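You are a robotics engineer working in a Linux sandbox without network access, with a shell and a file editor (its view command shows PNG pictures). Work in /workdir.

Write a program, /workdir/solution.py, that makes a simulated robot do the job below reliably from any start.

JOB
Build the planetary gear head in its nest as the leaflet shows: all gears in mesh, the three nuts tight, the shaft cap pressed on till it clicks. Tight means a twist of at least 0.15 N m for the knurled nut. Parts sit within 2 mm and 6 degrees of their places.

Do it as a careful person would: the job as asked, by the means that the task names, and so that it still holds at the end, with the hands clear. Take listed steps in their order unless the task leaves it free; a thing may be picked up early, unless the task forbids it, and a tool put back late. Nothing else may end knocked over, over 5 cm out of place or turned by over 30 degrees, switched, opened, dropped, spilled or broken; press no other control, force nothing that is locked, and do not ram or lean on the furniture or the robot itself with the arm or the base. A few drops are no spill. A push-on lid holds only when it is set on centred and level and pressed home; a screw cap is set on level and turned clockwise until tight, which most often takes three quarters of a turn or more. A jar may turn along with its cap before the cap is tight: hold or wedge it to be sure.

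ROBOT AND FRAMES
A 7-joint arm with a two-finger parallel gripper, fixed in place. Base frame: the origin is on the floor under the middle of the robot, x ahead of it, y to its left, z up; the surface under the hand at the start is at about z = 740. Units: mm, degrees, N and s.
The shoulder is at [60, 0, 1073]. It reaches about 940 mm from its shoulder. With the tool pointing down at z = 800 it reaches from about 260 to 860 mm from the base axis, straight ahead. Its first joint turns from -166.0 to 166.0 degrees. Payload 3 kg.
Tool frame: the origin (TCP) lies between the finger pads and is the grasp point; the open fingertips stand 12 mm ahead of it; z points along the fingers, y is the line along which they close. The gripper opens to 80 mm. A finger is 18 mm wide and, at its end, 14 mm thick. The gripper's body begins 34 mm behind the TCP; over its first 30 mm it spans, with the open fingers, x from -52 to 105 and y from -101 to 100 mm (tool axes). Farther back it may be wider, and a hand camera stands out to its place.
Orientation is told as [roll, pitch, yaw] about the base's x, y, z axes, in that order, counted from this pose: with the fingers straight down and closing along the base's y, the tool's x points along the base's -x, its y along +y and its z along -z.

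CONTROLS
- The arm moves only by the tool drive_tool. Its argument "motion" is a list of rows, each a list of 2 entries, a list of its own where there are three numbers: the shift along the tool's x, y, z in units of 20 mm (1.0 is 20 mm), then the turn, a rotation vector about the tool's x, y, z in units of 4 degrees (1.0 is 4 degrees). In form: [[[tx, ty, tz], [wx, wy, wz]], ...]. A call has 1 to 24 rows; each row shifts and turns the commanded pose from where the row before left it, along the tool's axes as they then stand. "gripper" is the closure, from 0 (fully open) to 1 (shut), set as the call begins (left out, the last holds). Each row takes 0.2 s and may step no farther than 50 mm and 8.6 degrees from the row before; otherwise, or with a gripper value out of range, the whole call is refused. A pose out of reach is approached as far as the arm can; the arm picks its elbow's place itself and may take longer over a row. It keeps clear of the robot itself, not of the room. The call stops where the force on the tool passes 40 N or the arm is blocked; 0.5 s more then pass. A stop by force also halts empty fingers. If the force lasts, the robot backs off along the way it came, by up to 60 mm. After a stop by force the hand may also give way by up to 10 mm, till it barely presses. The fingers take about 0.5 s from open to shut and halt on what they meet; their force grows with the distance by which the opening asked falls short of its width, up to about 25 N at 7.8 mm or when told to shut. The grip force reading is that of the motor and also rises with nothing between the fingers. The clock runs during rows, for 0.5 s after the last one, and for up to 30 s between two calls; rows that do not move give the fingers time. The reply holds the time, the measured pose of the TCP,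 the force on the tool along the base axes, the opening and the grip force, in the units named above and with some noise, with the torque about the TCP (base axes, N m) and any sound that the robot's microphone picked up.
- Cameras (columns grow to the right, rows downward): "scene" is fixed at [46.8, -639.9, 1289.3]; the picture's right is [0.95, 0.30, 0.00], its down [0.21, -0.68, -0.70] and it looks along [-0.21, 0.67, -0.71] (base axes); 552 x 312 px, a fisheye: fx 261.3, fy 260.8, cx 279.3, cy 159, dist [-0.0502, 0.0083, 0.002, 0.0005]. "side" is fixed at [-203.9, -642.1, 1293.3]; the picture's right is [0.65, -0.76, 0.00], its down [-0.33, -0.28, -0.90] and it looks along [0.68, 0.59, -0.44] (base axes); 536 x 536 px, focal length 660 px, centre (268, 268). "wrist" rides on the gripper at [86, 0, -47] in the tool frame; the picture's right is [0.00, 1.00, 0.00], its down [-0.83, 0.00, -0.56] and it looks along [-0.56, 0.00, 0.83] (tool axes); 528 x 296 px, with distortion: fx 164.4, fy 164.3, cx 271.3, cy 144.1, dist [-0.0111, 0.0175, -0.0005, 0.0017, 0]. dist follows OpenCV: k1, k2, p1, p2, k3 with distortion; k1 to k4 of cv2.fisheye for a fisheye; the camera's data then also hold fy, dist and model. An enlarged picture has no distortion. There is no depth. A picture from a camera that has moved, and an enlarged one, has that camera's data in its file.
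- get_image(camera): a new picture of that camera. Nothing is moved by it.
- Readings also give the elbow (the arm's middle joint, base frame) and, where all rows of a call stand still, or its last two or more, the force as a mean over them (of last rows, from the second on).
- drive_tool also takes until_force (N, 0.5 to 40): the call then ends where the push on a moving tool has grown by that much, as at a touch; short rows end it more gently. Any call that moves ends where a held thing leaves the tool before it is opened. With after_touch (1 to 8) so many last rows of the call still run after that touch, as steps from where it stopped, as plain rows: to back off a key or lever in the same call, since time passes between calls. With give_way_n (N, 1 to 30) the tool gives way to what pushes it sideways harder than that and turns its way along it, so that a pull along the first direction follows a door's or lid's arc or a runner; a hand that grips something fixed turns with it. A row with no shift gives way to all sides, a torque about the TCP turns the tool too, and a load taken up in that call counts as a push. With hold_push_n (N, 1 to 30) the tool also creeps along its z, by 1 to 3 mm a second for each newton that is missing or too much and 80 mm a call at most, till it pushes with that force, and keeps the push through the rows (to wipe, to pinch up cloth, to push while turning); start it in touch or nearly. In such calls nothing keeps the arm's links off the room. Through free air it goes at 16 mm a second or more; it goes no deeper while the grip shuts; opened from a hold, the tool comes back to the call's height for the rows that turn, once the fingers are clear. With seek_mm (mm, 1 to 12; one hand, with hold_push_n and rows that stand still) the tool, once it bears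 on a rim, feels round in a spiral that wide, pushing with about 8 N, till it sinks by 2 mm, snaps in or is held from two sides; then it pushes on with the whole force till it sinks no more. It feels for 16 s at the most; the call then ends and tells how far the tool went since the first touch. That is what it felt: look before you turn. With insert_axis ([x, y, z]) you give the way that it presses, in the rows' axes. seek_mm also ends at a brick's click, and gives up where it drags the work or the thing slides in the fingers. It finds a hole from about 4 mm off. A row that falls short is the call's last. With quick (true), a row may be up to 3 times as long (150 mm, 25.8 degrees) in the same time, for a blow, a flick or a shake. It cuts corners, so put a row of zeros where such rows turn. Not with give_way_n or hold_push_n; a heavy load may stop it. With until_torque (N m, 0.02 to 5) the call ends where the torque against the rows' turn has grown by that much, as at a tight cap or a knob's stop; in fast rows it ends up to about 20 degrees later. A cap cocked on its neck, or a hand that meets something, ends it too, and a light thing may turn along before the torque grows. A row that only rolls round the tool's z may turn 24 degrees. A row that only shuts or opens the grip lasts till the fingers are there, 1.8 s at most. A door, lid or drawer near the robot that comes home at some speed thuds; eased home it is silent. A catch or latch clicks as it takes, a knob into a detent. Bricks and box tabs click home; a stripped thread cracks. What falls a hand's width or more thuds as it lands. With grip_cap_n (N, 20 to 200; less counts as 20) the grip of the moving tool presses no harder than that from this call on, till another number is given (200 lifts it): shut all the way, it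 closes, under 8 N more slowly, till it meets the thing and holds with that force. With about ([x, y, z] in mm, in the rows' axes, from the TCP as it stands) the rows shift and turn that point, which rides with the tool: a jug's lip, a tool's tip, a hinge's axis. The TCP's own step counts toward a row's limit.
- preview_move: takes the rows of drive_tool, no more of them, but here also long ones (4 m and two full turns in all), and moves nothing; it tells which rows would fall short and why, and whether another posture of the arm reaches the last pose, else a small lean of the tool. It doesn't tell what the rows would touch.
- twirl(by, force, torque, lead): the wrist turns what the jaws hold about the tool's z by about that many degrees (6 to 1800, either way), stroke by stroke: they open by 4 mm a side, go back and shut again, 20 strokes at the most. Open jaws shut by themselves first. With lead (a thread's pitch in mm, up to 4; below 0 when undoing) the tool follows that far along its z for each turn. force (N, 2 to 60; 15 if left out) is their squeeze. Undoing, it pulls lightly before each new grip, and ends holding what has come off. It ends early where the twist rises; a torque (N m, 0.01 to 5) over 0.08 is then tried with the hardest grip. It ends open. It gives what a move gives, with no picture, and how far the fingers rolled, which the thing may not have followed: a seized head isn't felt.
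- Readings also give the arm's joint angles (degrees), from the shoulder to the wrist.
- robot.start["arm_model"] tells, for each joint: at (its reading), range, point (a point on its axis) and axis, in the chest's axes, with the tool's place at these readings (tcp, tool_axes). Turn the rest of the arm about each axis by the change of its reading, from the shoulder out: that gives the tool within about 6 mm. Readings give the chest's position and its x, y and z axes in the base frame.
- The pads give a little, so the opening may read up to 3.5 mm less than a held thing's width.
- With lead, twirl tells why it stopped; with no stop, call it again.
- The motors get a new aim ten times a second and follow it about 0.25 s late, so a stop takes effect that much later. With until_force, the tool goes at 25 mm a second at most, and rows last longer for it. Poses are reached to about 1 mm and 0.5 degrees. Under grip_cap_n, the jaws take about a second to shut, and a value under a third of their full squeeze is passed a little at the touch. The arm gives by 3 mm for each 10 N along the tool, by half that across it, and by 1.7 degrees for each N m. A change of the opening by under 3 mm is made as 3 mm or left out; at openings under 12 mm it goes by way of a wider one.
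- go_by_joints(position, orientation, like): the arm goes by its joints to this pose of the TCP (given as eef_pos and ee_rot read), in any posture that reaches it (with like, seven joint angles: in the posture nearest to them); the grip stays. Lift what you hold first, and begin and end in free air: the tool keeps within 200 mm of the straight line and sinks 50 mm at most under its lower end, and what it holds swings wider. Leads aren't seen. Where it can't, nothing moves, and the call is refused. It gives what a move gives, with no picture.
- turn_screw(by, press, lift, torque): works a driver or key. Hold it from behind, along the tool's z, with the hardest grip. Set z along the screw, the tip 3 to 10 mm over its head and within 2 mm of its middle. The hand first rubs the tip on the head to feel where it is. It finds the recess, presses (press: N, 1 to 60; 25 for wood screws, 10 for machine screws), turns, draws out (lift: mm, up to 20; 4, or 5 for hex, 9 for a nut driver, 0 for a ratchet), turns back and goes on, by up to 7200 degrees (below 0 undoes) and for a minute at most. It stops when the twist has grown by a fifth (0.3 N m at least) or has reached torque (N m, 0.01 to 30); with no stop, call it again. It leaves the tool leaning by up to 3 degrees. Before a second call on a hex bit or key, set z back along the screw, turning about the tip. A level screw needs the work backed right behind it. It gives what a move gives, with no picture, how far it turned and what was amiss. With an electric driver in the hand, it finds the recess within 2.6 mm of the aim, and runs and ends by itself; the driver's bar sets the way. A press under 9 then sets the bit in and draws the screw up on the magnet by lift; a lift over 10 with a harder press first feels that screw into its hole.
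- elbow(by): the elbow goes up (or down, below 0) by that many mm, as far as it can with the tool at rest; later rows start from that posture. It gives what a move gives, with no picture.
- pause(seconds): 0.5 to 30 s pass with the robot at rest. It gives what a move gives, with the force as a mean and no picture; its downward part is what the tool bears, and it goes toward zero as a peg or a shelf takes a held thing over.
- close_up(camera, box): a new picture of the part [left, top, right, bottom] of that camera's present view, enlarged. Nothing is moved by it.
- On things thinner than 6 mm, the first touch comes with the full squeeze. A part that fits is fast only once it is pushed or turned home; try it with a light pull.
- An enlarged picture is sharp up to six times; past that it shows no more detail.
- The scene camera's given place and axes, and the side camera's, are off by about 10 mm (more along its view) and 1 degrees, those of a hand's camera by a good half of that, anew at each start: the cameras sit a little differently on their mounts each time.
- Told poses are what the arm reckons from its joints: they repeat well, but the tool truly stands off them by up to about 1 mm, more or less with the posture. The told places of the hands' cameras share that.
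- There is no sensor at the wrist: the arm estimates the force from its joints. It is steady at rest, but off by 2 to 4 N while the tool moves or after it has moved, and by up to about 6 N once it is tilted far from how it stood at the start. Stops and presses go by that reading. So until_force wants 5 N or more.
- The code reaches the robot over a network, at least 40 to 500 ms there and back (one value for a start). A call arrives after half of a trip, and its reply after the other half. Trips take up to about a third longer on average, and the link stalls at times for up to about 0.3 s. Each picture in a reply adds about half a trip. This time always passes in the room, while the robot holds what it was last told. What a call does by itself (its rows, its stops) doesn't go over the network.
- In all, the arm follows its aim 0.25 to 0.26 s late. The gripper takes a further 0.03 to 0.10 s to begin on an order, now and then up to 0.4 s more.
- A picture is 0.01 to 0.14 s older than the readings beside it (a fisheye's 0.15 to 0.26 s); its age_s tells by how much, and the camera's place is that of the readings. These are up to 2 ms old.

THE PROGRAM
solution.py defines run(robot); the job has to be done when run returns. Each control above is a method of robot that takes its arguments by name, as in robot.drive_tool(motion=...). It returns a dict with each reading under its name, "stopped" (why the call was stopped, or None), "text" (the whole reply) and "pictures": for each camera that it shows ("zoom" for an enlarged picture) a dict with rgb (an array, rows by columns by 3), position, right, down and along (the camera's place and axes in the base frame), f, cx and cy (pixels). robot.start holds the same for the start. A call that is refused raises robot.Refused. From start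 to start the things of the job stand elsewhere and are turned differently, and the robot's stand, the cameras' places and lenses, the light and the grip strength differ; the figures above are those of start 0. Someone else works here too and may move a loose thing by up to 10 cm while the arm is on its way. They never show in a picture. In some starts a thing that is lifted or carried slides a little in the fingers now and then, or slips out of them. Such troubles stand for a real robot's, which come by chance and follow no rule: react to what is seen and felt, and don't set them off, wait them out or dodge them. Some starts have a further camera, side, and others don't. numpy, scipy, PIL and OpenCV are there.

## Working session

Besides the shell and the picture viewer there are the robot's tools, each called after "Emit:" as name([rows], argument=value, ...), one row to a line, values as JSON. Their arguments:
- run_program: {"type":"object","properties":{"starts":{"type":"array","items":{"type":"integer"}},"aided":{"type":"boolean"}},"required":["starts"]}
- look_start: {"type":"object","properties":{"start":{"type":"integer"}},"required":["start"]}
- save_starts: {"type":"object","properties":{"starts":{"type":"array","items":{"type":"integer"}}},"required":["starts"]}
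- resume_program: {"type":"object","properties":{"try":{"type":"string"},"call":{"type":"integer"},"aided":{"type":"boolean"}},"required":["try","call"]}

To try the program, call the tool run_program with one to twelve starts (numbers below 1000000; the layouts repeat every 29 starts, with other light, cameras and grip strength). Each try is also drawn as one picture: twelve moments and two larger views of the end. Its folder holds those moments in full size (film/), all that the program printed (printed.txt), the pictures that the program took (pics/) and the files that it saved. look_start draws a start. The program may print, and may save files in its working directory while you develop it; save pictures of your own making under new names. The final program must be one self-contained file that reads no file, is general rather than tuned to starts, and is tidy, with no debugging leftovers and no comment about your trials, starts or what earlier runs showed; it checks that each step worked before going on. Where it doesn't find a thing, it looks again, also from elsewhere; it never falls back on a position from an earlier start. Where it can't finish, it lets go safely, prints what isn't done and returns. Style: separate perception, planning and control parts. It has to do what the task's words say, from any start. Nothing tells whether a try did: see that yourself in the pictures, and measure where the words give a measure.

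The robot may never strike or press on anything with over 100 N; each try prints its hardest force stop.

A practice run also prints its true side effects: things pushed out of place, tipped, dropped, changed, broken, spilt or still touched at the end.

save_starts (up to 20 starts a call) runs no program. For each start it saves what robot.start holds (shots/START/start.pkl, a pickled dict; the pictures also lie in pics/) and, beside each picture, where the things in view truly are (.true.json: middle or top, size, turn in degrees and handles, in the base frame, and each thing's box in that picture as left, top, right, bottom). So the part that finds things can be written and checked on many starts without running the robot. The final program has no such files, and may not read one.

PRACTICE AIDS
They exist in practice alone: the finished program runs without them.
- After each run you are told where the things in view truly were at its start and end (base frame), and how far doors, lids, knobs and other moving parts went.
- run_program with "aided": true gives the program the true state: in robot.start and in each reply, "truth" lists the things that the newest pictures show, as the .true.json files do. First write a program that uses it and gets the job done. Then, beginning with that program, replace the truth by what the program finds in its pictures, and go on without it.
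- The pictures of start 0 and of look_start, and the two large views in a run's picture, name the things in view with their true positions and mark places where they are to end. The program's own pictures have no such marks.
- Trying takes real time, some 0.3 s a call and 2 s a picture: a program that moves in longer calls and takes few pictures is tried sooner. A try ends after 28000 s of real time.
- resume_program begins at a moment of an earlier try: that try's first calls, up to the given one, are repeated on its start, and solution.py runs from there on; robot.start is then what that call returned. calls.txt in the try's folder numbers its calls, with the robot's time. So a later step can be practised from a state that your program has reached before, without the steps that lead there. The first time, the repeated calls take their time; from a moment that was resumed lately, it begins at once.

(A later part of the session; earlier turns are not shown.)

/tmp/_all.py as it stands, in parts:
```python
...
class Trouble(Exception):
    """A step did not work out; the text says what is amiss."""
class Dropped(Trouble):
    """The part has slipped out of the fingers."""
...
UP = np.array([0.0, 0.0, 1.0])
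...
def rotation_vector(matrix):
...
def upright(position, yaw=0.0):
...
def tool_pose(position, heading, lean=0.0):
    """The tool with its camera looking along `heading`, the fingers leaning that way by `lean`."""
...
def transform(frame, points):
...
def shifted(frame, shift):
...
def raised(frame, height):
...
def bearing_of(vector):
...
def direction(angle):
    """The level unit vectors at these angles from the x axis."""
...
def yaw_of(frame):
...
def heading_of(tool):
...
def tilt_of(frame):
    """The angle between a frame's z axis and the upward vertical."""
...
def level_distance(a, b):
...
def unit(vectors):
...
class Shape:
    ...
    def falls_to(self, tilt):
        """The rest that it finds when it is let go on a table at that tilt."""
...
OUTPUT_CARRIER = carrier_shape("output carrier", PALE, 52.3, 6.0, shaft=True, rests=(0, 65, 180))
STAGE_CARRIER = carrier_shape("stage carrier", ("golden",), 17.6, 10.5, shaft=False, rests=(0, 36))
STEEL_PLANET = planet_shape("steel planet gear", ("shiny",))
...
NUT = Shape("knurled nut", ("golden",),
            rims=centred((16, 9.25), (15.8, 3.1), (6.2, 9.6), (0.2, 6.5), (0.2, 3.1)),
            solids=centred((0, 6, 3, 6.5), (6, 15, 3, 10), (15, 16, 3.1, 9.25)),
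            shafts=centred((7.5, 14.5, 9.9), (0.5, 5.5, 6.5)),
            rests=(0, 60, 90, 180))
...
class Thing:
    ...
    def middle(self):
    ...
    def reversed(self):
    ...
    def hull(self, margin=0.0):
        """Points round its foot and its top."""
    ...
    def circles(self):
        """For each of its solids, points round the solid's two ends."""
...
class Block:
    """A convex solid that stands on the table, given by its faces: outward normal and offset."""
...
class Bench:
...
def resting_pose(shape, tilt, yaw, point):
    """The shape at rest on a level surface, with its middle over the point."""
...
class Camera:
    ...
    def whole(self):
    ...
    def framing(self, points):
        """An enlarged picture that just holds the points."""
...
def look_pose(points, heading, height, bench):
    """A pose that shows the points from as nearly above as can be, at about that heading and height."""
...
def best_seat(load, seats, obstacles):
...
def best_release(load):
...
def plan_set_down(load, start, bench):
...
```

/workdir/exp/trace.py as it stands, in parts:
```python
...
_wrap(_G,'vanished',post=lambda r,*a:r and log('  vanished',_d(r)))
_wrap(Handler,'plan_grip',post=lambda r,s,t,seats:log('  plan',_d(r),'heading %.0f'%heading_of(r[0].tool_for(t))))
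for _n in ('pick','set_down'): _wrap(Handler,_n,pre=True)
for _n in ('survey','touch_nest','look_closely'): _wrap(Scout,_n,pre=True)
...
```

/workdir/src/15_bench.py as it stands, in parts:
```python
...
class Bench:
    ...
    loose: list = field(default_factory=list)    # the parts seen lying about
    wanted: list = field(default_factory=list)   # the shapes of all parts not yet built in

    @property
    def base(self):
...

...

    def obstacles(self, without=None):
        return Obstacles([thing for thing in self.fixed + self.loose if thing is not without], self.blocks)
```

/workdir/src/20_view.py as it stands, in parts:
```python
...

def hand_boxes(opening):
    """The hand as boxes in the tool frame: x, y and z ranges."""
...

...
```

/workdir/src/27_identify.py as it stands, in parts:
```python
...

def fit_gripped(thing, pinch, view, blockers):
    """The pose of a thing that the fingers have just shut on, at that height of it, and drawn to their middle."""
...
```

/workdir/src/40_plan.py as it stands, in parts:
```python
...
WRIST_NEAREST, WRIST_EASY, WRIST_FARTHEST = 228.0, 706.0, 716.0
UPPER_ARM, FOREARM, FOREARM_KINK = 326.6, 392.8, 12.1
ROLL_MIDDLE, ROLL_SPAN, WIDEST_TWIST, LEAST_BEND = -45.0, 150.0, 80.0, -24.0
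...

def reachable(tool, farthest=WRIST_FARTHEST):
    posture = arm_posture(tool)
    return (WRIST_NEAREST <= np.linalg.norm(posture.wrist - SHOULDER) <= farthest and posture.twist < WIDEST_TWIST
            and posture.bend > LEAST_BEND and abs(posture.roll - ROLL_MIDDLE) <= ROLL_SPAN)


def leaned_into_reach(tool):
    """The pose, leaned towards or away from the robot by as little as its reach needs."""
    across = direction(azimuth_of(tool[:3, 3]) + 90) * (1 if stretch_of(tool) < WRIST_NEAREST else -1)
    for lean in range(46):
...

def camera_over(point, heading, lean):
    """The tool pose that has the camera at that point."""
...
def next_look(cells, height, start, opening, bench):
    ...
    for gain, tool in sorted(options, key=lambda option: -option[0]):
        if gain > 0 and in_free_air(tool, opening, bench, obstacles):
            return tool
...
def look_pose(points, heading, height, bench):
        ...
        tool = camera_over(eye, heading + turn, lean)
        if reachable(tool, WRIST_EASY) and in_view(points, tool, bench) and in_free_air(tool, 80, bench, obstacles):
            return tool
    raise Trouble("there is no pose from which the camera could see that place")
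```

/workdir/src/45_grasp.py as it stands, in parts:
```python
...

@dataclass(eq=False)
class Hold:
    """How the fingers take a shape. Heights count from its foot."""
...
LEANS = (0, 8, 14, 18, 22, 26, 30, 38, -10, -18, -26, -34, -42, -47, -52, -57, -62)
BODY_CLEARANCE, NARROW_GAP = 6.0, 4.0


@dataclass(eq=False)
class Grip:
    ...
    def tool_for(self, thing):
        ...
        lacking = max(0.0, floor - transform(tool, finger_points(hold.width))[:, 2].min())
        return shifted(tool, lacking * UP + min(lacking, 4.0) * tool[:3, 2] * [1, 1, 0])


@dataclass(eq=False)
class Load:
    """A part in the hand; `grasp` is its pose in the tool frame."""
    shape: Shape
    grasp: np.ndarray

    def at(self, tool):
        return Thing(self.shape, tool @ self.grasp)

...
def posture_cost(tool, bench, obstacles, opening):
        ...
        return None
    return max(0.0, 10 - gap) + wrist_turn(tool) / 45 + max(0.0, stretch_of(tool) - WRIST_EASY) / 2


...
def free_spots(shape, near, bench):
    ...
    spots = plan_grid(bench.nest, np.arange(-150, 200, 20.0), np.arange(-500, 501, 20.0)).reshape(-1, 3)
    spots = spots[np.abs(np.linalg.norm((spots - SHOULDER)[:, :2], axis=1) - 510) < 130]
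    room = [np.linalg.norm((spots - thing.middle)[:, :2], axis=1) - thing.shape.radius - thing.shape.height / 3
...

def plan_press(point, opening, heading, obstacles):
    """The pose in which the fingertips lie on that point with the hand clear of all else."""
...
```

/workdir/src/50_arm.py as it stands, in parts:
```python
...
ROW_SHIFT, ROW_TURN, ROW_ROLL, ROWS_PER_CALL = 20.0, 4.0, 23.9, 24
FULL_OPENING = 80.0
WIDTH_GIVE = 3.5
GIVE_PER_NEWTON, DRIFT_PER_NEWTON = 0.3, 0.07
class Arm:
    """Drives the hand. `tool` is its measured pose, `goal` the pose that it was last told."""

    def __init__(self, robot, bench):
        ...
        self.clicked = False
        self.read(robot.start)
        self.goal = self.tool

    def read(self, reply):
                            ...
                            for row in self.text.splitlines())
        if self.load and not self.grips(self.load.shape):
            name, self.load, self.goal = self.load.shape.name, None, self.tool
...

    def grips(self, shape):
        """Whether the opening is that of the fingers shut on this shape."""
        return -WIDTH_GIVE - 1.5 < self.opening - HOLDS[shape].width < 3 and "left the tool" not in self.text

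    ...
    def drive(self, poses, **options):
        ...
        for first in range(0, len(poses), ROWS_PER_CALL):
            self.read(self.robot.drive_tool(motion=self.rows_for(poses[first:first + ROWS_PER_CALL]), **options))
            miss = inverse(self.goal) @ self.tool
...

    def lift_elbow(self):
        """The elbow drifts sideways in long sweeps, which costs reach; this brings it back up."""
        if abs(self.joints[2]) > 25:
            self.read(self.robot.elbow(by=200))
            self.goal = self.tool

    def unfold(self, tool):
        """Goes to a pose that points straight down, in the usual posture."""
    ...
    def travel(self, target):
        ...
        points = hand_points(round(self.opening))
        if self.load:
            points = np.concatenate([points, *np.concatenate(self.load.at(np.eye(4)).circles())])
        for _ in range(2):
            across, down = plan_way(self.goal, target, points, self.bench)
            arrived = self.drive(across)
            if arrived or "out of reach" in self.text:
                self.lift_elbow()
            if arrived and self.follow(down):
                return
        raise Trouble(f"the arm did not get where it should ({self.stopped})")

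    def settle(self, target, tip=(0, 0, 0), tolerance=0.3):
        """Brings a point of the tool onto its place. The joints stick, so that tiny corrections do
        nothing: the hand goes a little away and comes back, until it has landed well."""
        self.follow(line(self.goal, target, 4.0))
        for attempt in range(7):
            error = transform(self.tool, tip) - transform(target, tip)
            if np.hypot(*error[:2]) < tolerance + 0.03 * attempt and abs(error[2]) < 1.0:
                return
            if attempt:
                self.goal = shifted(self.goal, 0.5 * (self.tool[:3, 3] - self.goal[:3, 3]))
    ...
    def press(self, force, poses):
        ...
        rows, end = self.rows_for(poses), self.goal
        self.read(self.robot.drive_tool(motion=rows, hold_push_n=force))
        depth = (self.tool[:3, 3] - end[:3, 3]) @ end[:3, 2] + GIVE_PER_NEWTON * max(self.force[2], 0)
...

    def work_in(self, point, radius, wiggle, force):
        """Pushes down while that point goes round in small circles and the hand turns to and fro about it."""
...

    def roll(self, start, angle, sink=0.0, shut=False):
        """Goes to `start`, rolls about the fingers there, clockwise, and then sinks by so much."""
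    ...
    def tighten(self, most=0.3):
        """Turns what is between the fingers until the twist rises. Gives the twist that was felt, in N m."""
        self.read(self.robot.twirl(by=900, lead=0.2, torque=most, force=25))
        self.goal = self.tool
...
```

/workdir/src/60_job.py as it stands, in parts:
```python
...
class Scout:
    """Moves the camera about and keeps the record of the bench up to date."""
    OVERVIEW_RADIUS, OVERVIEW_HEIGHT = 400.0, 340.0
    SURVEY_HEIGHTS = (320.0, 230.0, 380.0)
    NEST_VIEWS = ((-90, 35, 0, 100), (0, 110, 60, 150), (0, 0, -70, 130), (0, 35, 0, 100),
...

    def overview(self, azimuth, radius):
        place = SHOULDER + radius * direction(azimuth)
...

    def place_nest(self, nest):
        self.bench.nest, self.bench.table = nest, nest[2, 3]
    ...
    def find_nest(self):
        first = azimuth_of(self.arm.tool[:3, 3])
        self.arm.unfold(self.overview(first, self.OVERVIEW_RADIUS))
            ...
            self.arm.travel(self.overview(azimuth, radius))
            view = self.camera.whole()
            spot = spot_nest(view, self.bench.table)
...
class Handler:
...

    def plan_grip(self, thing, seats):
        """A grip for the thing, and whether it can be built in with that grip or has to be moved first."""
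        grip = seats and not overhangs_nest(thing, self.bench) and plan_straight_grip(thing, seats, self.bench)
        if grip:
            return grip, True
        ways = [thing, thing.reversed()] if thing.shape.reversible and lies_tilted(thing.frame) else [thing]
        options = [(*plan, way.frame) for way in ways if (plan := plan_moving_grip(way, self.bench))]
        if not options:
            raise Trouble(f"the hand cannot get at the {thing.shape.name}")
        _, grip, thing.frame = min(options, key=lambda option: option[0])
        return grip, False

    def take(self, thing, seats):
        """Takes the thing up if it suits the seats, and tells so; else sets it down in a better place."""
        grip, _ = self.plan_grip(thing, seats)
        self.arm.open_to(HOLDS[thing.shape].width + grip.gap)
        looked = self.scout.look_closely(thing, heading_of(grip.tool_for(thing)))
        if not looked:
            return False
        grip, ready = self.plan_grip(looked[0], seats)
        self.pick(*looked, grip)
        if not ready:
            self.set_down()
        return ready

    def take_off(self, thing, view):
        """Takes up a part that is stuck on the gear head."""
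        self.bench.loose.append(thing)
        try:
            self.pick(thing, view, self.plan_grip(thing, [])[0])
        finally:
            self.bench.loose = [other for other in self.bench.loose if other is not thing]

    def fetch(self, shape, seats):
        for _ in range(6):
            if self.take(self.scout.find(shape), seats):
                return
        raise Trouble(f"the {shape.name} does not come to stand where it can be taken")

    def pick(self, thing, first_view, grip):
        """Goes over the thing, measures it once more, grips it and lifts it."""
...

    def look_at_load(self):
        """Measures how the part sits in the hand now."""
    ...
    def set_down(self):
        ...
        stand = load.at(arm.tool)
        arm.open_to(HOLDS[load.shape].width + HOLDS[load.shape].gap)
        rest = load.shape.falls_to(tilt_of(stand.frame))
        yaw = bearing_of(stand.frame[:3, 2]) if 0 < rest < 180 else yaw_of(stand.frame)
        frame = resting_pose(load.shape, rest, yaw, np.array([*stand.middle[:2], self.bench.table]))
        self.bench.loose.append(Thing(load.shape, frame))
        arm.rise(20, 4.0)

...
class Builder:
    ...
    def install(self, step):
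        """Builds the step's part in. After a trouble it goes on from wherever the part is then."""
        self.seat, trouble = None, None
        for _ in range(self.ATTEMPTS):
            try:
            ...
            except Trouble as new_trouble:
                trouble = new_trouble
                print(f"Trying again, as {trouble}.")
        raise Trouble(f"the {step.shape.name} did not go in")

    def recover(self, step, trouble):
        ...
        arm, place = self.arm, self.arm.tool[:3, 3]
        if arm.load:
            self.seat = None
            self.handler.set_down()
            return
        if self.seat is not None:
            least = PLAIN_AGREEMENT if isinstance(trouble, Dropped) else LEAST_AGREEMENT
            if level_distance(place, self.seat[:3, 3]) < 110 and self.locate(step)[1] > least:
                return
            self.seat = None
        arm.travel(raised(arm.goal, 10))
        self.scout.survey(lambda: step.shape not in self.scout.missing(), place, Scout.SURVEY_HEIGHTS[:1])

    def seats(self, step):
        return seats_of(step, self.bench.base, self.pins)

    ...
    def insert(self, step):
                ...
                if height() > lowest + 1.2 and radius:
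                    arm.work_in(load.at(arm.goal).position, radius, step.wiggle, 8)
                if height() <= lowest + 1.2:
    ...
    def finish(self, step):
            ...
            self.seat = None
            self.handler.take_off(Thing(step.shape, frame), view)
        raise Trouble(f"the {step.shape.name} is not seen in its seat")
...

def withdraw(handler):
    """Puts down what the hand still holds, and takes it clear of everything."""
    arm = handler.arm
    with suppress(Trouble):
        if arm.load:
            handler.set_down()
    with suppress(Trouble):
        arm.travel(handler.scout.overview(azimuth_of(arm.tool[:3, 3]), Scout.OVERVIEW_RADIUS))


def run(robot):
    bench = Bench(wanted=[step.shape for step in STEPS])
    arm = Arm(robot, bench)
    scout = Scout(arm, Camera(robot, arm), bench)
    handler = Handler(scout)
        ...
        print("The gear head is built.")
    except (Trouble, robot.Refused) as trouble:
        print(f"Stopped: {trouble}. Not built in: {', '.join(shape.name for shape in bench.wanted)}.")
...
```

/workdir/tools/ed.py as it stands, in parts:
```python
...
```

```bash
cd /workdir; cat > /tmp/e.py <<'E'
exec(open('/workdir/tools/ed.py').read())
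P='/workdir/src/40_plan.py'; G='/workdir/src/45_grasp.py'; A='/workdir/src/50_arm.py'; J='/workdir/src/60_job.py'; B='/workdir/src/15_bench.py'; I='/workdir/src/27_identify.py'
between(P,'def reachable(tool','def leaned_into_reach','''def reachable(tool, farthest=WRIST_FARTHEST):
    """With the wrist nearly straight, the arm may leave the twist to its last joint, which needs room for it."""
    posture = arm_posture(tool)
    roll = abs(posture.roll - ROLL_MIDDLE) + posture.twist * (abs(posture.bend) < 25)
    return (WRIST_NEAREST <= np.linalg.norm(posture.wrist - SHOULDER) <= farthest
            and posture.twist < WIDEST_TWIST and posture.bend > LEAST_BEND and roll <= ROLL_SPAN)


''')
sub(P,'''        if reachable(tool, WRIST_EASY) and in_view(points, tool, bench) and in_free_air(tool, 80, bench, obstacles):
''','''        if (reachable(tool, WRIST_EASY) and not bench.mishaps_at(tool) and in_view(points, tool, bench)
                and in_free_air(tool, FULL_OPENING, bench, obstacles)):
''')
sub(P,'''        if gain > 0 and in_free_air(''','''        if gain > 0 and not bench.mishaps_at(tool) and in_free_air(''')
sub(B,'''    wanted: list = field(default_factory=list)   # the shapes of all parts not yet built in
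''','''    wanted: list = field(default_factory=list)   # the shapes of all parts not yet built in
    mishaps: list = field(default_factory=list)  # tool poses at which the present step has gone wrong
''')
sub(B,'''    def obstacles(self, without=None):''','''    def mishaps_at(self, tool):
        """How often it has gone wrong with the hand at about that pose, or straight above it."""
        return sum(level_distance(tool[:3, 3], other[:3, 3]) < 25
                   and np.linalg.norm(rotation_vector(tool[:3, :3].T @ other[:3, :3])) < 14 for other in self.mishaps)

    def obstacles(self, without=None):''')
sub(G,'''    return max(0.0, 10 - gap) + wrist_turn(tool) / 45 + max(0.0, stretch_of(tool) - WRIST_EASY) / 2
''','''    return (max(0.0, 10 - gap) + wrist_turn(tool) / 45 + max(0.0, stretch_of(tool) - WRIST_EASY) / 2
            + MISHAP_COST * bench.mishaps_at(tool) ** 2)
''')
sub(G,'BODY_CLEARANCE, NARROW_GAP = 6.0, 4.0','BODY_CLEARANCE, NARROW_GAP = 6.0, 4.0\nMISHAP_COST = 10.0\nDRAG_LENGTH = 45.0')
sub(G,'''    shape: Shape
    grasp: np.ndarray

    def at''','''    shape: Shape
    grasp: np.ndarray
    askew: bool = False   # it has turned in the fingers, so that `grasp` is only roughly right

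    def at''')
sub(G,'''def plan_press(''','''def drag_ways(thing, bench):
    """The shifts by which a thing can slide over the table, as (cost, shift), the one to the best place first."""
    obstacles, points, ways = bench.obstacles(without=thing), np.concatenate(thing.circles()).reshape(-1, 3) + 2 * UP, []
    least = min(obstacles.gap(points), 1.0) - 0.5
    for shift in DRAG_LENGTH * direction(np.arange(0, 360, 20)):
        gaps = [obstacles.gap(points + share * shift) for share in (0.1, 0.3, 0.65, 1.0)]
        if min(gaps) > least and bench.spans(thing.middle + 2 * shift):
            ways.append((abs(level_distance(thing.middle + shift, SHOULDER) - EASY_RADIUS) / 4 - gaps[-1], shift))
    return sorted(ways, key=lambda way: way[0])


def plan_drag(thing, bench):
    """For a thing that the fingers cannot get round: the opening and the pose that lay a fingertip on it, and
    the shift that draws it to a better place."""
    hold, obstacles = HOLDS[thing.shape], bench.obstacles(without=thing)
    stands = tilt_of(thing.frame) < 10
    height = thing.floor + hold.top if stands and hold.top else thing.top
    for _, shift in drag_ways(thing, bench)[:4]:
        point = [*thing.middle[:2], height] + unit(shift) * (hold.spread / 2 + 7) * (stands and hold.spread > 0)
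        options = []
        for heading, lean, side in product(range(0, 360, 15), (0, 20, -20, -40), (0, -1, 1)):
            tool, opening = tool_pose(point, heading, lean), FULL_OPENING * abs(side)
            tip = [9 * np.sign(lean), side * (opening / 2 + 7), FINGERTIP]
            tool = shifted(tool, point - transform(tool, tip))
            costs = [posture_cost(shifted(tool, share * shift), bench, obstacles, opening) for share in (0, 1)]
            if None not in costs and Obstacles([thing]).gap(transform(raised(tool, 3), hand_points(opening))) > 0:
                options.append((sum(costs) + abs(lean) / 6 + abs(side), opening, tool, shift))
        if options:
            return min(options, key=lambda option: option[0])[1:]
    raise Trouble(f"the hand cannot get at the {thing.shape.name}")


def plan_press(''')
sub(G,"axis=1) - 510) < 130]","axis=1) - EASY_RADIUS) < 130]")
sub(P,'UPPER_ARM, FOREARM,','EASY_RADIUS = 510.0\nUPPER_ARM, FOREARM,')
sub(A,'FULL_OPENING = 80.0\n','')
sub('/workdir/src/20_view.py','def hand_boxes(opening):','def hand_boxes(opening):')

between(A,'''        if self.load and not self.grips(self.load.shape):''','''    def grips(self''','''        if self.load:
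            self.check_load()

    def call(self, control, **arguments):
        try:
            self.read(control(**arguments))
        except self.robot.Refused as refusal:
            self.goal = self.tool
            raise Trouble(f"the robot refused a move ({refusal})") from refusal

    def check_load(self):
        load = self.load
        if self.opening < 2.0 or "left the tool" in self.text:
            self.load, self.goal = None, self.tool
            raise Dropped(f"the {load.shape.name} slipped out of the fingers")
        if not load.askew and not self.grips(load.shape):
            load.askew, self.goal = True, self.tool
            raise Trouble(f"the {load.shape.name} has turned in the fingers")

''')
sub(A,'''        return -WIDTH_GIVE - 1.5 < self.opening - HOLDS[shape].width < 3 and "left the tool" not in self.text''','''        return -WIDTH_GIVE - 1.5 < self.opening - HOLDS[shape].width < 3''')
sub(A,'self.read(self.robot.drive_tool(motion=self.rows_for(poses[first:first + ROWS_PER_CALL]), **options))','self.call(self.robot.drive_tool, motion=self.rows_for(poses[first:first + ROWS_PER_CALL]), **options)')
sub(A,'self.read(self.robot.elbow(by=200))','self.call(self.robot.elbow, by=200)')
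sub(A,'self.read(self.robot.drive_tool(motion=rows, hold_push_n=force))','self.call(self.robot.drive_tool, motion=rows, hold_push_n=force)')
sub(A,'self.read(self.robot.twirl(by=900, lead=0.2, torque=most, force=25))','self.call(self.robot.twirl, by=900, lead=0.2, torque=most, force=25)')
sub(A,'''    def lift_elbow(self):''','''    def rise_clear(self):
        """Goes straight up until the fingers can open and shut above everything."""
        fingers = transform(self.tool, np.concatenate([finger_points(opening) for opening in (0, 40, FULL_OPENING)]))
        things = Obstacles(self.bench.fixed + self.bench.loose)
        lacking = max(8 - things.headroom(fingers, 20), self.bench.loose_top - fingers[:, 2].min())
        if lacking > 0:
            slow = raised(self.goal, min(lacking, 16))
            self.drive(line(self.goal, slow, 4.0) + line(slow, raised(self.goal, lacking), RISE_STEP))

    def lift_elbow(self):''')
between(A,'    def unfold(self, tool):','    def settle(','''    def unfold(self):
        """Goes by the joints to the usual posture, high over the table."""
        azimuth = azimuth_of(self.tool[:3, 3])
        self.call(self.robot.go_by_joints, position=overview(azimuth, self.bench)[:3, 3].tolist(),
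                  orientation=[0, 0, azimuth], like=[azimuth, -30, 0, 145, 0, 65, 0])
        self.goal = self.tool

    def travel(self, target):
        """Goes up, across everything on the bench, and down to the target."""
        points = hand_points(round(self.opening))
        if self.load:
            points = np.concatenate([points, *np.concatenate(self.load.at(np.eye(4)).circles())])
        self.target = target
        for _ in range(2):
            if abs(self.joints[2]) > 90:
                self.drive(plan_way(self.goal, overview(azimuth_of(self.goal[:3, 3]), self.bench), points, self.bench)[0])
                self.unfold()
            across, down = plan_way(self.goal, target, points, self.bench)
            arrived = self.drive(across)
            if arrived or "out of reach" in self.text:
                self.lift_elbow()
            if arrived and self.follow(down):
                return
        raise Trouble(f"the arm did not get where it should ({self.stopped or 'out of reach'})")

''')
sub(A,'''        self.read(robot.start)
        self.goal = self.tool
''','''        self.read(robot.start)
        self.goal = self.target = self.tool
''')
sub(A,'''"""Drives the hand. `tool` is its measured pose, `goal` the pose that it was last told."""''','''"""Drives the hand. `tool` is its measured pose, `goal` the pose that it was last told,
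    and `target` the one that it last travelled to."""''')
sub(P,'def camera_over(','''def overview(azimuth, bench, radius=400.0):
    """A pose high over the near part of the table."""
    return tool_pose([*(SHOULDER + radius * direction(azimuth))[:2], bench.table + 340], azimuth)


def camera_over(''')
sub(J,'    OVERVIEW_RADIUS, OVERVIEW_HEIGHT = 400.0, 340.0\n','')
between(J,'    def overview(self','    def place_nest','')
between(J,'''        first = azimuth_of(self.arm.tool[:3, 3])''','            view = self.camera.whole()','''        self.arm.unfold()
        for radius, azimuth in product((400.0, 500.0), (azimuth_of(self.arm.tool[:3, 3]), 0, 50, -50, 100, -100)):
            self.arm.travel(overview(azimuth, self.bench, radius))
''')
between(J,'    def plan_grip(self, thing, seats):','    def look_at_load(self):','''    def plan_grip(self, thing, seats):
        """A grip for the thing, or None; and whether it can be built in with that grip or has to be moved first."""
        grip = seats and not overhangs_nest(thing, self.bench) and plan_straight_grip(thing, seats, self.bench)
        if grip:
            return grip, True
        ways = [thing, thing.reversed()] if thing.shape.reversible and lies_tilted(thing.frame) else [thing]
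        options = [(*plan, way.frame) for way in ways if (plan := plan_moving_grip(way, self.bench))]
        _, grip, thing.frame = min(options, key=lambda option: option[0], default=(0, None, thing.frame))
        return grip, False

    def take(self, thing, seats):
        """Takes the thing up if it suits the seats, and tells so; else gets it to a better place."""
        grip, _ = self.plan_grip(thing, seats)
        if grip:
            self.arm.open_to(HOLDS[thing.shape].width + grip.gap)
        looked = self.scout.look_closely(thing, heading_of(grip.tool_for(thing)) if grip else azimuth_of(thing.middle))
        if not looked:
            return False
        thing, view = looked
        for _ in range(2):
            grip, ready = self.plan_grip(thing, seats)
            if not grip:
                self.drag(thing)
                return False
            if self.hover(thing, view, grip):
                self.pick(thing, grip)
                if not ready:
                    self.set_down()
                return ready
            self.arm.rise_clear()
        raise Trouble(f"it cannot be told which way up the {thing.shape.name} is")

    def take_off(self, thing, view):
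        """Takes up a part that is stuck on the gear head."""
        self.bench.loose.append(thing)
        try:
            grip, _ = self.plan_grip(thing, [])
            if grip and self.hover(thing, view, grip):
                self.pick(thing, grip)
        finally:
            self.bench.loose = [other for other in self.bench.loose if other is not thing]

    def fetch(self, shape, seats):
        for _ in range(7):
            if self.take(self.scout.find(shape), seats):
                return
        raise Trouble(f"the {shape.name} does not come to stand where it can be taken")

    def hover(self, thing, first_view, grip):
        """Goes over the thing and measures it once more. Tells whether it is the way up that it was taken to be."""
        arm, hold, before = self.arm, HOLDS[thing.shape], tilt_of(thing.frame)
        arm.open_to(hold.width + grip.gap)
        arm.travel(raised(grip.tool_for(thing), grip.depth(thing) + 2))
        views = [first_view, self.camera.framing(thing.hull(5))]
        frame, score = measure_either_way_up(thing, views, self.bench.neighbours(thing))
        if score < LEAST_AGREEMENT:
            raise Trouble(f"the {thing.shape.name} is not where it was just now")
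        thing.frame = frame
        return abs(tilt_of(frame) - before) < 90

    def pick(self, thing, grip):
        """Sinks onto the thing from just above it, grips it and lifts it."""
        arm, shape, hold = self.arm, thing.shape, HOLDS[thing.shape]
        tool, depth = grip.tool_for(thing), grip.depth(thing)
        arm.settle(raised(tool, depth), tolerance=min(0.9, grip.gap / 10))
        if arm.feel(depth, 8.0, 4.0) and arm.tool[2, 3] > tool[2, 3] + 2:
            raise Trouble(f"the fingers met something on their way to the {shape.name}")
        arm.shut()
        if not arm.grips(shape):
            arm.open_to(hold.width + grip.gap)
            raise Trouble(f"the fingers did not get hold of the {shape.name}")
        self.bench.loose.remove(thing)
        frame = fit_gripped(thing, hold.pinch, self.camera.framing(thing.hull(3)), self.bench.neighbours(thing))
        arm.load = load_of(Thing(shape, frame), arm.tool)
        arm.rise(14, 3.5)

    def drag(self, thing):
        """Draws the thing to a better place with a fingertip."""
        arm = self.arm
        opening, tool, shift = plan_drag(thing, self.bench)
        arm.open_to(opening)
        arm.travel(raised(tool, 10))
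        if not arm.feel(10 + (thing.top - thing.floor) / 2, step=1.0):
            raise Trouble(f"the {thing.shape.name} cannot be felt where it was seen")
        pressed = raised(arm.goal, -1.2)
        arm.drive([pressed] * 2 + line(pressed, shifted(pressed, shift), 3.0))
        thing.frame = shifted(thing.frame, shift)
        arm.rise_clear()

''')
sub(G,'''@dataclass(eq=False)
class Load:''','''    def depth(self, thing):
        """How far the hand sinks to take the thing, from where its fingers are just above it."""
        return thing.top + 5 - transform(self.tool_for(thing), finger_points(HOLDS[thing.shape].width))[:, 2].min()


@dataclass(eq=False)
class Load:''')
s=open(G).read().replace('[1, 1, 0])\n\n\n    def depth','[1, 1, 0])\n\n    def depth'); open(G,'w').write(s)
sub(J,'''        arm.open_to(HOLDS[load.shape].width + HOLDS[load.shape].gap)
        rest =''','''        arm.open_to(max(HOLDS[load.shape].width, arm.opening) + HOLDS[load.shape].gap)
        rest =''')
sub(J,'''        self.bench.loose.append(Thing(load.shape, frame))
        arm.rise(20, 4.0)''','''        self.bench.loose.append(Thing(load.shape, frame))
        arm.rise_clear()''')
sub(I,'''def fit_gripped(''','''def measure_either_way_up(thing, views, blockers):
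    """As `measure`, but also tries the thing upside down, as it looks much the same from straight above."""
    frame, score = measure(thing, views, blockers)
    if 180 in thing.shape.rests and not lies_tilted(frame) and score < PLAIN_AGREEMENT:
        other, other_score = measure(Thing(thing.shape, frame).reversed(), views, blockers)
        if other_score > score + 0.08:
            return other, other_score
    return frame, score


def fit_gripped(''')
sub(J,'''        self.seat, trouble = None, None
''','''        self.seat, self.bench.mishaps, trouble = None, [], None
''')
sub(J,'''                trouble = new_trouble
''','''                trouble = new_trouble
                if not isinstance(trouble, Dropped):
                    self.bench.mishaps.append(self.arm.target)
''')
between(J,'''        if arm.load:
            self.seat = None
            self.handler.set_down()''','    def seats(self','''        if arm.load:
            self.handler.set_down()
            self.seat = None
            return
        if self.seat is not None:
            least = PLAIN_AGREEMENT if isinstance(trouble, Dropped) else LEAST_AGREEMENT
            if level_distance(place, self.seat[:3, 3]) < 110 and self.locate(step)[1] > least:
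                return
        arm.rise_clear()
        if self.seat is not None or isinstance(trouble, Dropped):
            self.seat = None
            self.scout.survey(lambda: step.shape not in self.scout.missing(), place, Scout.SURVEY_HEIGHTS[:1])

''')
between(J,'def withdraw(handler):','def run(robot):','''def withdraw(handler):
    """Puts down what the hand still holds, and takes it clear of everything."""
    arm, bench = handler.arm, handler.bench
    for _ in range(4):
        try:
            if arm.load:
                handler.set_down()
            arm.travel(overview(azimuth_of(arm.tool[:3, 3]), bench))
            return
        except Trouble:
            bench.mishaps.append(arm.target)


''')
E
python3 /tmp/e.py; sed -n 1,11p src/20_view.py
```

```text
# ======================================================================================
# Perception: pictures, and the fitting of shapes to their edges
# ======================================================================================

FINGERTIP = 12.0
CAMERA_ON_TOOL = np.array([86.0, 0.0, -47.0])
CAMERA_AXES = np.array([[0, 1, 0], [-0.83, 0, -0.56], [-0.56, 0, 0.83]]).T


def hand_boxes(opening):
```

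```bash
cd /workdir; cat > /tmp/e.py <<'E'
exec(open('/workdir/tools/ed.py').read())
sub('20_view.py','FINGERTIP = 12.0\n','FINGERTIP, FULL_OPENING = 12.0, 80.0\n')
sub('60_job.py','''            self.seat = None
            self.handler.take_off(''','''            self.handler.take_off(''')
sub('60_job.py','except (Trouble, robot.Refused) as trouble:','except (Trouble, robot.Refused) as trouble:')
sub('/workdir/exp/trace.py',"for _n in ('pick','set_down'):","for _n in ('hover','pick','drag','set_down'):")
sub('/workdir/exp/trace.py',"'heading %.0f'%heading_of(r[0].tool_for(t))","r[0] and 'heading %.0f'%heading_of(r[0].tool_for(t))")
E
python3 /tmp/e.py; cat > /tmp/a.py <<'E'
exec(open('/workdir/tools/dev.py').read())
class H(Handler):
    def __init__(s,b): s.bench=b
# flipped nut
for r in records(37,21,['measure']):
    if r.shot==105:
        t=Thing(SHAPES[r.extra[0]],r.extra[1]); f,s=measure_either_way_up(t,r.views,[]); print('flip',describe(f),s, measure(t,r.views,[])[1])
        t.frame=f; r.bench.loose=[x for x in r.bench.loose if level_distance(x.middle,t.middle)>15]+[t]
        t0=time.time(); g=H(r.bench).plan_grip(t,[]); print(g,time.time()-t0, best_release(load_of(t,g[0].tool_for(t))))
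r=list(records(37,21))[-1]; b=r.bench
for t in b.loose: print(t.shape.name,describe(t.frame))
t=[t for t in b.loose if t.shape is NUT and tilt_of(t.frame)>10][0]
t0=time.time(); print(H(b).plan_grip(t,[]),time.time()-t0); o,tool,sh=plan_drag(t,b); print(o,describe(tool),heading_of(tool),sh,time.time()-t0)
r=list(records(37,63))[-1]; b=r.bench
t=[t for t in b.loose if t.shape is STEEL_PLANET][0]
t0=time.time(); print(H(b).plan_grip(t,[]),time.time()-t0); print(drag_ways(t,b)[:4])
lp=look_pose(t.hull(),azimuth_of(t.middle),150,b); print(describe(lp),heading_of(lp))
o,tool,sh=plan_drag(t,b); print(o,describe(tool),heading_of(tool),sh,time.time()-t0)
t.frame=shifted(t.frame,sh); print(H(b).plan_grip(t,[]))
for s in (60,62):
    r=list(records(37,s))[-1]; b=r.bench
    r=[r for r in records(37,s,['measure'])][-1]; b=r.bench
    t=[t for t in b.loose if t.shape is OUTPUT_CARRIER][0]
    g,_=H(b).plan_grip(t,[]); tool=g.tool_for(t); L=load_of(t,tool); print(s,describe(t.frame),g,arm_posture(tool),best_release(L))
    b.loose.remove(t); sd=plan_set_down(L,tool,b); print(describe(sd),heading_of(sd),arm_posture(sd))
E
python3 /tmp/a.py
```

```text
flip [381.29 -67.86 756.21] yaw 0.0 tilt 180.0 0.6851656436920166 0.30759191513061523
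(Grip(place=(60, 0.0), lean=22, gap=10.0), False) 0.6514267921447754 (103.16666666666673, 108)
bearing [541.83 223.04 740.40] yaw 0.0 tilt 0.0
shaft cap [506.85 -453.59 740.40] yaw 0.0 tilt 0.0
knurled nut [611.27 -41.97 751.87] yaw 77.2 tilt 60.5
(None, False) 0.22003650665283203
0.0 [610.31 -49.34 782.94] yaw 135.0 tilt 140.0 -45.000000000000014 [-22.5  -38.97   0.  ] 1.4931395053863525
(None, False) 0.38581061363220215
[(48.87886590461443, array([-42.29,  15.39,   0.  ])), (49.669811665053686, array([-34.47,  28.93,   0.  ])), (51.51082736541031, array([-45.,   0.,   0.])), (51.77844749443011, array([-22.5 ,  38.97,   0.  ]))]
[857.25 -228.47 817.22] yaw -63.9 tilt 160.0 -243.91039782597258
80.0 [906.31 -241.01 767.78] yaw -30.0 tilt 140.0 -210.0 [-34.47  28.93   0.  ] 0.8943192958831787
(Grip(place=(102, 0.0), lean=-34, gap=10.0), False)
60 [546.28 215.03 745.50] yaw 140.5 tilt 64.1 Grip(place=(180, 0), lean=26, gap=10.0) Posture(wrist=array([406.31,  50.61, 917.69]), twist=np.float64(42.880110957882785), bend=np.float64(-22.881940360818906), roll=np.float64(4.120565837007575)) (3.175459609269988, 0)
[450.83 202.23 792.82] yaw -122.8 tilt 141.9 57.23021257057195 Posture(wrist=array([ 467.04,  263.4 , 1008.66]), twist=np.float64(15.763879262409384), bend=np.float64(65.08825618836386), roll=np.float64(-12.788351740705622))
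62 [491.50 137.03 744.60] yaw -87.0 tilt 63.9 Grip(place=(0, 0), lean=-26, gap=10.0) Posture(wrist=array([542.55, 164.71, 993.96]), twist=np.float64(2.5523885520968137), bend=np.float64(55.77070863217045), roll=np.float64(-3.0535076950431232)) (3.157803568741199, 0)
[543.68 145.56 792.63] yaw -88.0 tilt 142.1 -268.0353193426546 Posture(wrist=array([491.65,  71.09, 998.39]), twist=np.float64(66.46788190753489), bend=np.float64(40.726988486855866), roll=np.float64(-141.69170287241155))
```

```bash
cd /workdir; cat > tools/benches.py <<'E'
exec(open('/workdir/tools/dev.py').read())
best={}
for d in sorted(glob.glob('/workdir/runs/0*_start*')):
    run,s=int(d.split('/')[-1][:3]),int(d.split('start')[-1])
    if not os.path.exists(d+'/rec.pkl'): continue
    last=None
    try:
        with open(d+'/rec.pkl','rb') as f:
            while True:
                try: tag,shot,views,extra,b=pickle.load(f)
                except EOFError: break
                if len(b['wanted'])<19: break
                if tag in('cal','scan','identify') and (last is None or len(b['loose'])>len(last['loose'])): last=b
    except Exception as e: continue
    if last and (s%29 not in best or len(last['loose'])>=len(best[s%29][1]['loose'])): best[s%29]=((run,s),last)
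pickle.dump(best,open('/workdir/tools/benches.pkl','wb'))
print({k:(v[0],len(v[1]['loose'])) for k,v in sorted(best.items())})
E
python3 tools/benches.py
```

```text
{0: ((31, 0), 20), 1: ((31, 1), 19), 2: ((37, 60), 19), 3: ((37, 3), 19), 4: ((37, 62), 19), 5: ((37, 63), 19), 6: ((36, 64), 19), 7: ((37, 7), 20), 9: ((36, 67), 19), 11: ((37, 69), 19), 13: ((29, 13), 19), 14: ((36, 72), 19), 17: ((31, 17), 19), 19: ((36, 77), 19), 21: ((37, 21), 19)}
```

```bash
cd /workdir; cat > tools/allgrips.py <<'E'
exec(open('/workdir/tools/dev.py').read())
class H(Handler):
    def __init__(s,b): s.bench=b
best=pickle.load(open('/workdir/tools/benches.pkl','rb'))
def bench_of(b):
    T=lambda L:[Thing(SHAPES[n],f) for n,f in L]
    blocks=[]
    for n,o in b['blocks']:
        k=Block.__new__(Block); k.normals,k.offsets=n,o; blocks.append(k)
    return Bench(b['table'],b['nest'],blocks,T(b['fixed']),T(b['loose']),[SHAPES[n] for n in b['wanted']])
def simulate(b,out):
    h=H(b); pins=None
    def take(t,seats):
        g,ready=h.plan_grip(t,seats)
        try: look_pose(t.hull(),heading_of(g.tool_for(t)) if g else azimuth_of(t.middle),max(150,t.top-b.table+120),b)
        except Trouble: out.append('NOLOOK '+t.shape.name)
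        if not g:
            o,tool,sh=plan_drag(t,b); t.frame=shifted(t.frame,sh); out.append('DRAG %s'%t.shape.name); return False
        tool=g.tool_for(t); L=load_of(t,tool); b.loose.remove(t)
        if ready: return L
        sd=plan_set_down(L,tool,b); st=L.at(sd); rest=L.shape.falls_to(tilt_of(st.frame))
        yaw=bearing_of(st.frame[:3,2]) if 0<rest<180 else yaw_of(st.frame)
        b.loose.append(Thing(L.shape,resting_pose(L.shape,rest,yaw,np.array([*st.middle[:2],b.table]))))
        out.append('move %s(%d,lean %d->%d)'%(t.shape.name,tilt_of(t.frame),g.lean,rest)); return False
    for step in STEPS:
        for _ in range(6):
            w=[t for t in b.loose if overhangs_nest(t,b)]
            if w: take(w[0],[])
        seats=seats_of(step,b.base,pins)
        for _ in range(7):
            c=[t for t in b.loose if t.shape is step.shape]
            if not c: out.append('(no %s)'%step.shape.name); L=None; break
            L=take(min(c,key=lambda t:(tilt_of(t.frame)>10,level_distance(t.middle,b.nest[:3,3]))),seats)
            if L: break
        else: out.append('NEVER '+step.shape.name)
        seat=best_seat(L,seats,b.obstacles())[1] if L else seats[0]
        if step.shape in (OUTPUT_CARRIER,STAGE_CARRIER): pins=upright(transform(seat,HOLDS[step.shape].top*UP),yaw_of(seat))
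        b.fixed.append(Thing(step.shape,seat)); b.wanted.remove(step.shape)
if __name__=='__main__':
  for k,(src_,d) in sorted(best.items()):
    out=[]
    try: simulate(bench_of(d),out)
    except Trouble as e: out.append('TROUBLE %s'%e)
    print(k,'; '.join(out),flush=True)
E
time python3 tools/allgrips.py
```

```text
0 
1 move tall ring gear(0,lean 22->0); move steel planet gear(0,lean 8->0)
2 move bearing(0,lean -10->0); DRAG output carrier; move output carrier(63,lean 26->0); move input pinion(0,lean 8->0)
3 move steel planet gear(0,lean -52->0); move bearing(0,lean 8->0)
4 move output carrier(0,lean 0->0); move tall ring gear(0,lean 8->0); move nylon planet gear(0,lean 8->0); (no input pinion); move knurled nut(0,lean 14->0)
5 DRAG steel planet gear; move steel planet gear(0,lean -34->0); DRAG short ring gear; (no input pinion); move knurled nut(0,lean 18->0)
6 move shaft cap(0,lean 8->0)
7 
9 move steel planet gear(0,lean 22->0)
11 move output flange(0,lean 14->0); move output carrier(64,lean -26->0); move knurled nut(0,lean 8->0)
13 move output carrier(64,lean -10->0); move steel planet gear(0,lean -10->0); move stage carrier(180,lean 22->36); move stage carrier(36,lean 0->0); move nylon planet gear(0,lean 8->0)
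14 
17 move steel planet gear(0,lean -42->0)
19 
21 move output carrier(0,lean 14->0); move nylon planet gear(0,lean -42->0); move nylon planet gear(0,lean -26->0); move knurled nut(0,lean 22->0)
real	3m18.735s
user	3m12.200s
sys	0m6.651s
```

```bash
cd /workdir; for p in "0 409" "3 409" "3 469"; do set -- $p; echo "--- start $1"; grep -v "^  shot" runs/037_start$1/out.txt | grep -B7 -A5 -E "^ +#$2 " | cut -c1-215; done
```

```text
--- start 0
    .403 drive n6  t666 [450.6 116.5 852.8] [-0.3 0.7 77.4] F[1 1 0] w23.5 g25 J3=10 J7=-58 
    .404 drive n6  t668 [450.6 117.4 853.0] [-0.3 0.7 77.5] F[-1 0 0] w23.5 g25 J3=10 J7=-58 
    .405 drive n6  t670 [451.0 117.4 853.3] [-0.3 0.7 77.5] F[1 -1 -2] w23.5 g25 J3=10 J7=-58 
    .406 drive n6  t672 [450.4 116.7 853.4] [-0.3 0.7 77.5] F[1 -2 -3] w23.5 g25 J3=10 J7=-58 
    .407 drive n6  t674 [450.5 116.9 853.1] [-0.3 0.7 77.4] F[0 0 -2] w23.5 g25 J3=10 J7=-58 
   #408 drive n7 until=7 t675 [450.8 116.9 847.7] [-0.3 0.7 77.4] F[-1 0 -2] w23.5 g25 J3=10 J7=-57 stopped in row 6: the force on the tool changed by as much as was asked; the commanded pose now lies on the row's l
     tips 61.0 load [-9.71 17.19 55.03] yaw 71.4 tilt 0.2
   #409 drive n24 hold_=8 t676 [450.8 117.6 845.1] [-0.1 0.6 78.9] F[0 0 -1] w23.5 g25 J3=10 J7=-59 stopped in row 3: the force on the tool passed its limit at 54 N (the readings are from after the stop); the comman
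     tips 58.4 load [-9.75 17.95 52.43] yaw 72.9 tilt 0.3
> finish nylon planet gear/1
   #410 drive n1 gripp=0.662 t678 [450.8 117.6 845.1] [-0.1 0.6 78.9] F[0 0 -1] w26.7 g0 J3=10 J7=-59 
    .411 drive n5  t679 [450.3 117.6 864.7] [-0.2 0.6 78.9] F[0 0 -4] w26.7 g0 J3=10 J7=-60 
    .412 drive n4  t681 [466.0 124.2 881.2] [-0.2 0.0 79.0] F[-2 -1 -3] w26.7 g0 J3=10 J7=-62 
--- start 3
    .403 drive n3  t785 [377.0 373.1 858.2] [-0.2 0.1 101.3] F[2 -2 -1] w23.7 g30 J3=17 J7=-46 
  held nylon planet gear [ 0.28 -0.18 16.37] change [0.23 0.03 0.32] [ 0.   -0.04  0.  ] score 0.74 phase -5.1
    .405 drive n3  t786 [377.3 373.7 850.9] [-0.2 0.1 101.3] F[0 1 2] w23.7 g30 J3=16 J7=-45 
    .406 drive n6  t788 [376.5 373.8 850.9] [-0.2 0.1 101.3] F[1 0 0] w23.7 g30 J3=16 J7=-45 
    .407 drive n6  t790 [377.1 373.3 850.5] [-0.2 0.1 101.2] F[3 -2 -1] w23.7 g30 J3=16 J7=-45 
   #408 drive n6 until=7 t792 [377.3 373.5 846.7] [-0.2 0.1 101.2] F[3 -1 1] w23.7 g30 J3=16 J7=-45 stopped in row 6: the force on the tool changed by as much as was asked; the commanded pose now lies on the row's l
     tips 60.3 load [20.34 -2.59 55.93] yaw -9.8 tilt 0.1
   #409 drive n24 hold_=8 t795 [376.8 372.0 844.5] [-0.5 0.2 108.9] F[1 0 0] w23.7 g30 J3=17 J7=-51 stopped in row 9: the force on the tool passed its limit at 40 N (the readings are from after the stop); the comman
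     tips 58.1 load [19.04 -3.35 53.74] yaw -2.1 tilt 0.3
> finish nylon planet gear/0
   #410 drive n1 gripp=0.662 t796 [376.9 372.1 844.3] [-0.5 0.2 108.9] F[1 0 1] w26.6 g0 J3=17 J7=-51 
    .411 drive n5  t798 [376.7 372.1 864.5] [-0.5 0.2 108.8] F[1 -1 1] w26.6 g0 J3=18 J7=-53 
    .412 drive n4  t800 [353.8 384.4 880.8] [-0.2 0.0 108.8] F[1 -1 1] w26.6 g0 J3=21 J7=-52 
--- start 3
    .463 drive n3  t890 [361.2 340.2 851.7] [0.2 0.0 94.7] F[2 0 1] w23.7 g30 J3=24 J7=-40 
    .464 drive n6  t892 [362.0 340.1 851.5] [0.2 0.0 94.7] F[0 1 0] w23.7 g30 J3=24 J7=-40 
    .465 drive n6  t894 [361.0 339.8 851.4] [0.2 0.0 94.7] F[1 -1 -1] w23.7 g30 J3=24 J7=-40 
    .466 drive n6  t896 [361.1 340.2 851.8] [0.2 0.0 94.7] F[0 -2 0] w23.7 g31 J3=24 J7=-40 
    .467 drive n6  t898 [361.7 339.6 852.3] [0.2 0.0 94.7] F[2 -1 0] w23.7 g30 J3=25 J7=-40 
   #468 drive n7 until=7 t901 [361.7 339.8 845.9] [0.2 0.0 94.7] F[2 -1 -1] w23.7 g30 J3=24 J7=-39 stopped in row 7: the force on the tool changed by as much as was asked; the commanded pose now lies on the row's li
     tips 59.5 load [-14.06 -15.16 54.57] yaw -4.1 tilt 0.1
   #469 drive n24 hold_=8 t902 [361.4 340.2 844.5] [0.2 0.0 96.4] F[1 0 0] w23.7 g30 J3=24 J7=-40 stopped in row 4: the force on the tool passed its limit at 45 N (the readings are from after the stop); the commande
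     tips 58.1 load [-13.98 -14.65 53.17] yaw -2.4 tilt 0.1
> finish nylon planet gear/2
   #470 drive n1 gripp=0.662 t904 [361.4 340.1 844.5] [0.2 0.0 96.4] F[1 -1 1] w26.6 g0 J3=24 J7=-40 
    .471 drive n5  t906 [361.5 340.5 863.9] [0.2 0.0 96.4] F[2 0 0] w26.6 g0 J3=26 J7=-43 
    .472 drive n5  t907 [359.1 386.0 880.5] [0.2 0.1 96.4] F[2 0 0] w26.6 g0 J3=27 J7=-38 
```

```bash
cd /workdir; cat > /tmp/e.py <<'E'
exec(open('/workdir/tools/ed.py').read())
between('50_arm.py','    def work_in(self','    def roll(self','''    def work_in(self, point, radius, wiggle, force, room=np.inf):
        """Pushes down while that point goes round in small circles and the hand turns to and fro about it.
        With little room left to sink, the arm's own give makes the push, so that it cannot strike the end."""
        pivot, poses = pose(point), []
        for share in np.minimum(np.arange(ROWS_PER_CALL) / (ROWS_PER_CALL - 3), 1):
            aside = radius * min(1.0, 5 * share, 5 * (1 - share)) * direction(720 * share)
            poses.append(pivot @ upright(aside, wiggle * np.sin(2 * np.pi * share)) @ inverse(pivot) @ self.goal)
        if room < 4.5:
            self.drive([raised(tool, -min(room, GIVE_PER_NEWTON * force)) for tool in poses])
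        else:
            self.press(force, poses)

''')
sub('60_job.py','arm.work_in(load.at(arm.goal).position, radius, step.wiggle, 8)','arm.work_in(load.at(arm.goal).position, radius, step.wiggle, 8, height() - lowest)')
E
python3 /tmp/e.py; cat > exp/quick.py <<'E'
_bring=Builder.bring; _finish=Builder.finish
def _qbring(s,step):
    if STEPS.index(step)<14: return _bring(s,step)
    s.handler.clear_nest(); s.handler.fetch(step.shape,s.seats(step))
    choice=best_seat(s.arm.load,s.seats(step),s.bench.obstacles()); log('  QUICK seat',choice and choice[0])
    s.arm.travel(raised(s.arm.load.tool_for(choice[1]),step.entry+10)); s.handler.look_at_load()
    s.handler.set_down(); s.bench.fixed.append(s.bench.loose.pop()); s.bench.wanted.remove(step.shape)
def _qfinish(s,step):
    if STEPS.index(step)<14: return _finish(s,step)
Builder.bring=_qbring; Builder.finish=_qfinish
E
cat tools/build.py; python3 tools/build.py exp/trace.py exp/quick.py "Builder.ATTEMPTS=5"; python3 -m pyflakes solution.py 2>&1 | head; tail -5 solution.py
```

```text
import sys, glob, base64, pickle, zlib
src=''.join(open(f).read() for f in sorted(glob.glob('/workdir/src/*.py')))
args=sys.argv[1:]
if args:
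    src+='\n\n'+open('/workdir/exp/harness.py').read()
    for a in args:
        if a.endswith('.pkl'): src+='\nSTATE=%r\n'%base64.b64encode(zlib.compress(open(a,'rb').read()))
        elif a.endswith('.py'): src+='\n\n'+open(a).read()
        else: src+='\n'+a+'\n'
open('/workdir/solution.py','w').write(src); compile(src,'solution.py','exec'); print('built',len(src.splitlines()),'lines')
built 2660 lines
python3.13: No module named pyflakes
def _qfinish(s,step):
    if STEPS.index(step)<14: return _finish(s,step)
Builder.bring=_qbring; Builder.finish=_qfinish

Builder.ATTEMPTS=5
```

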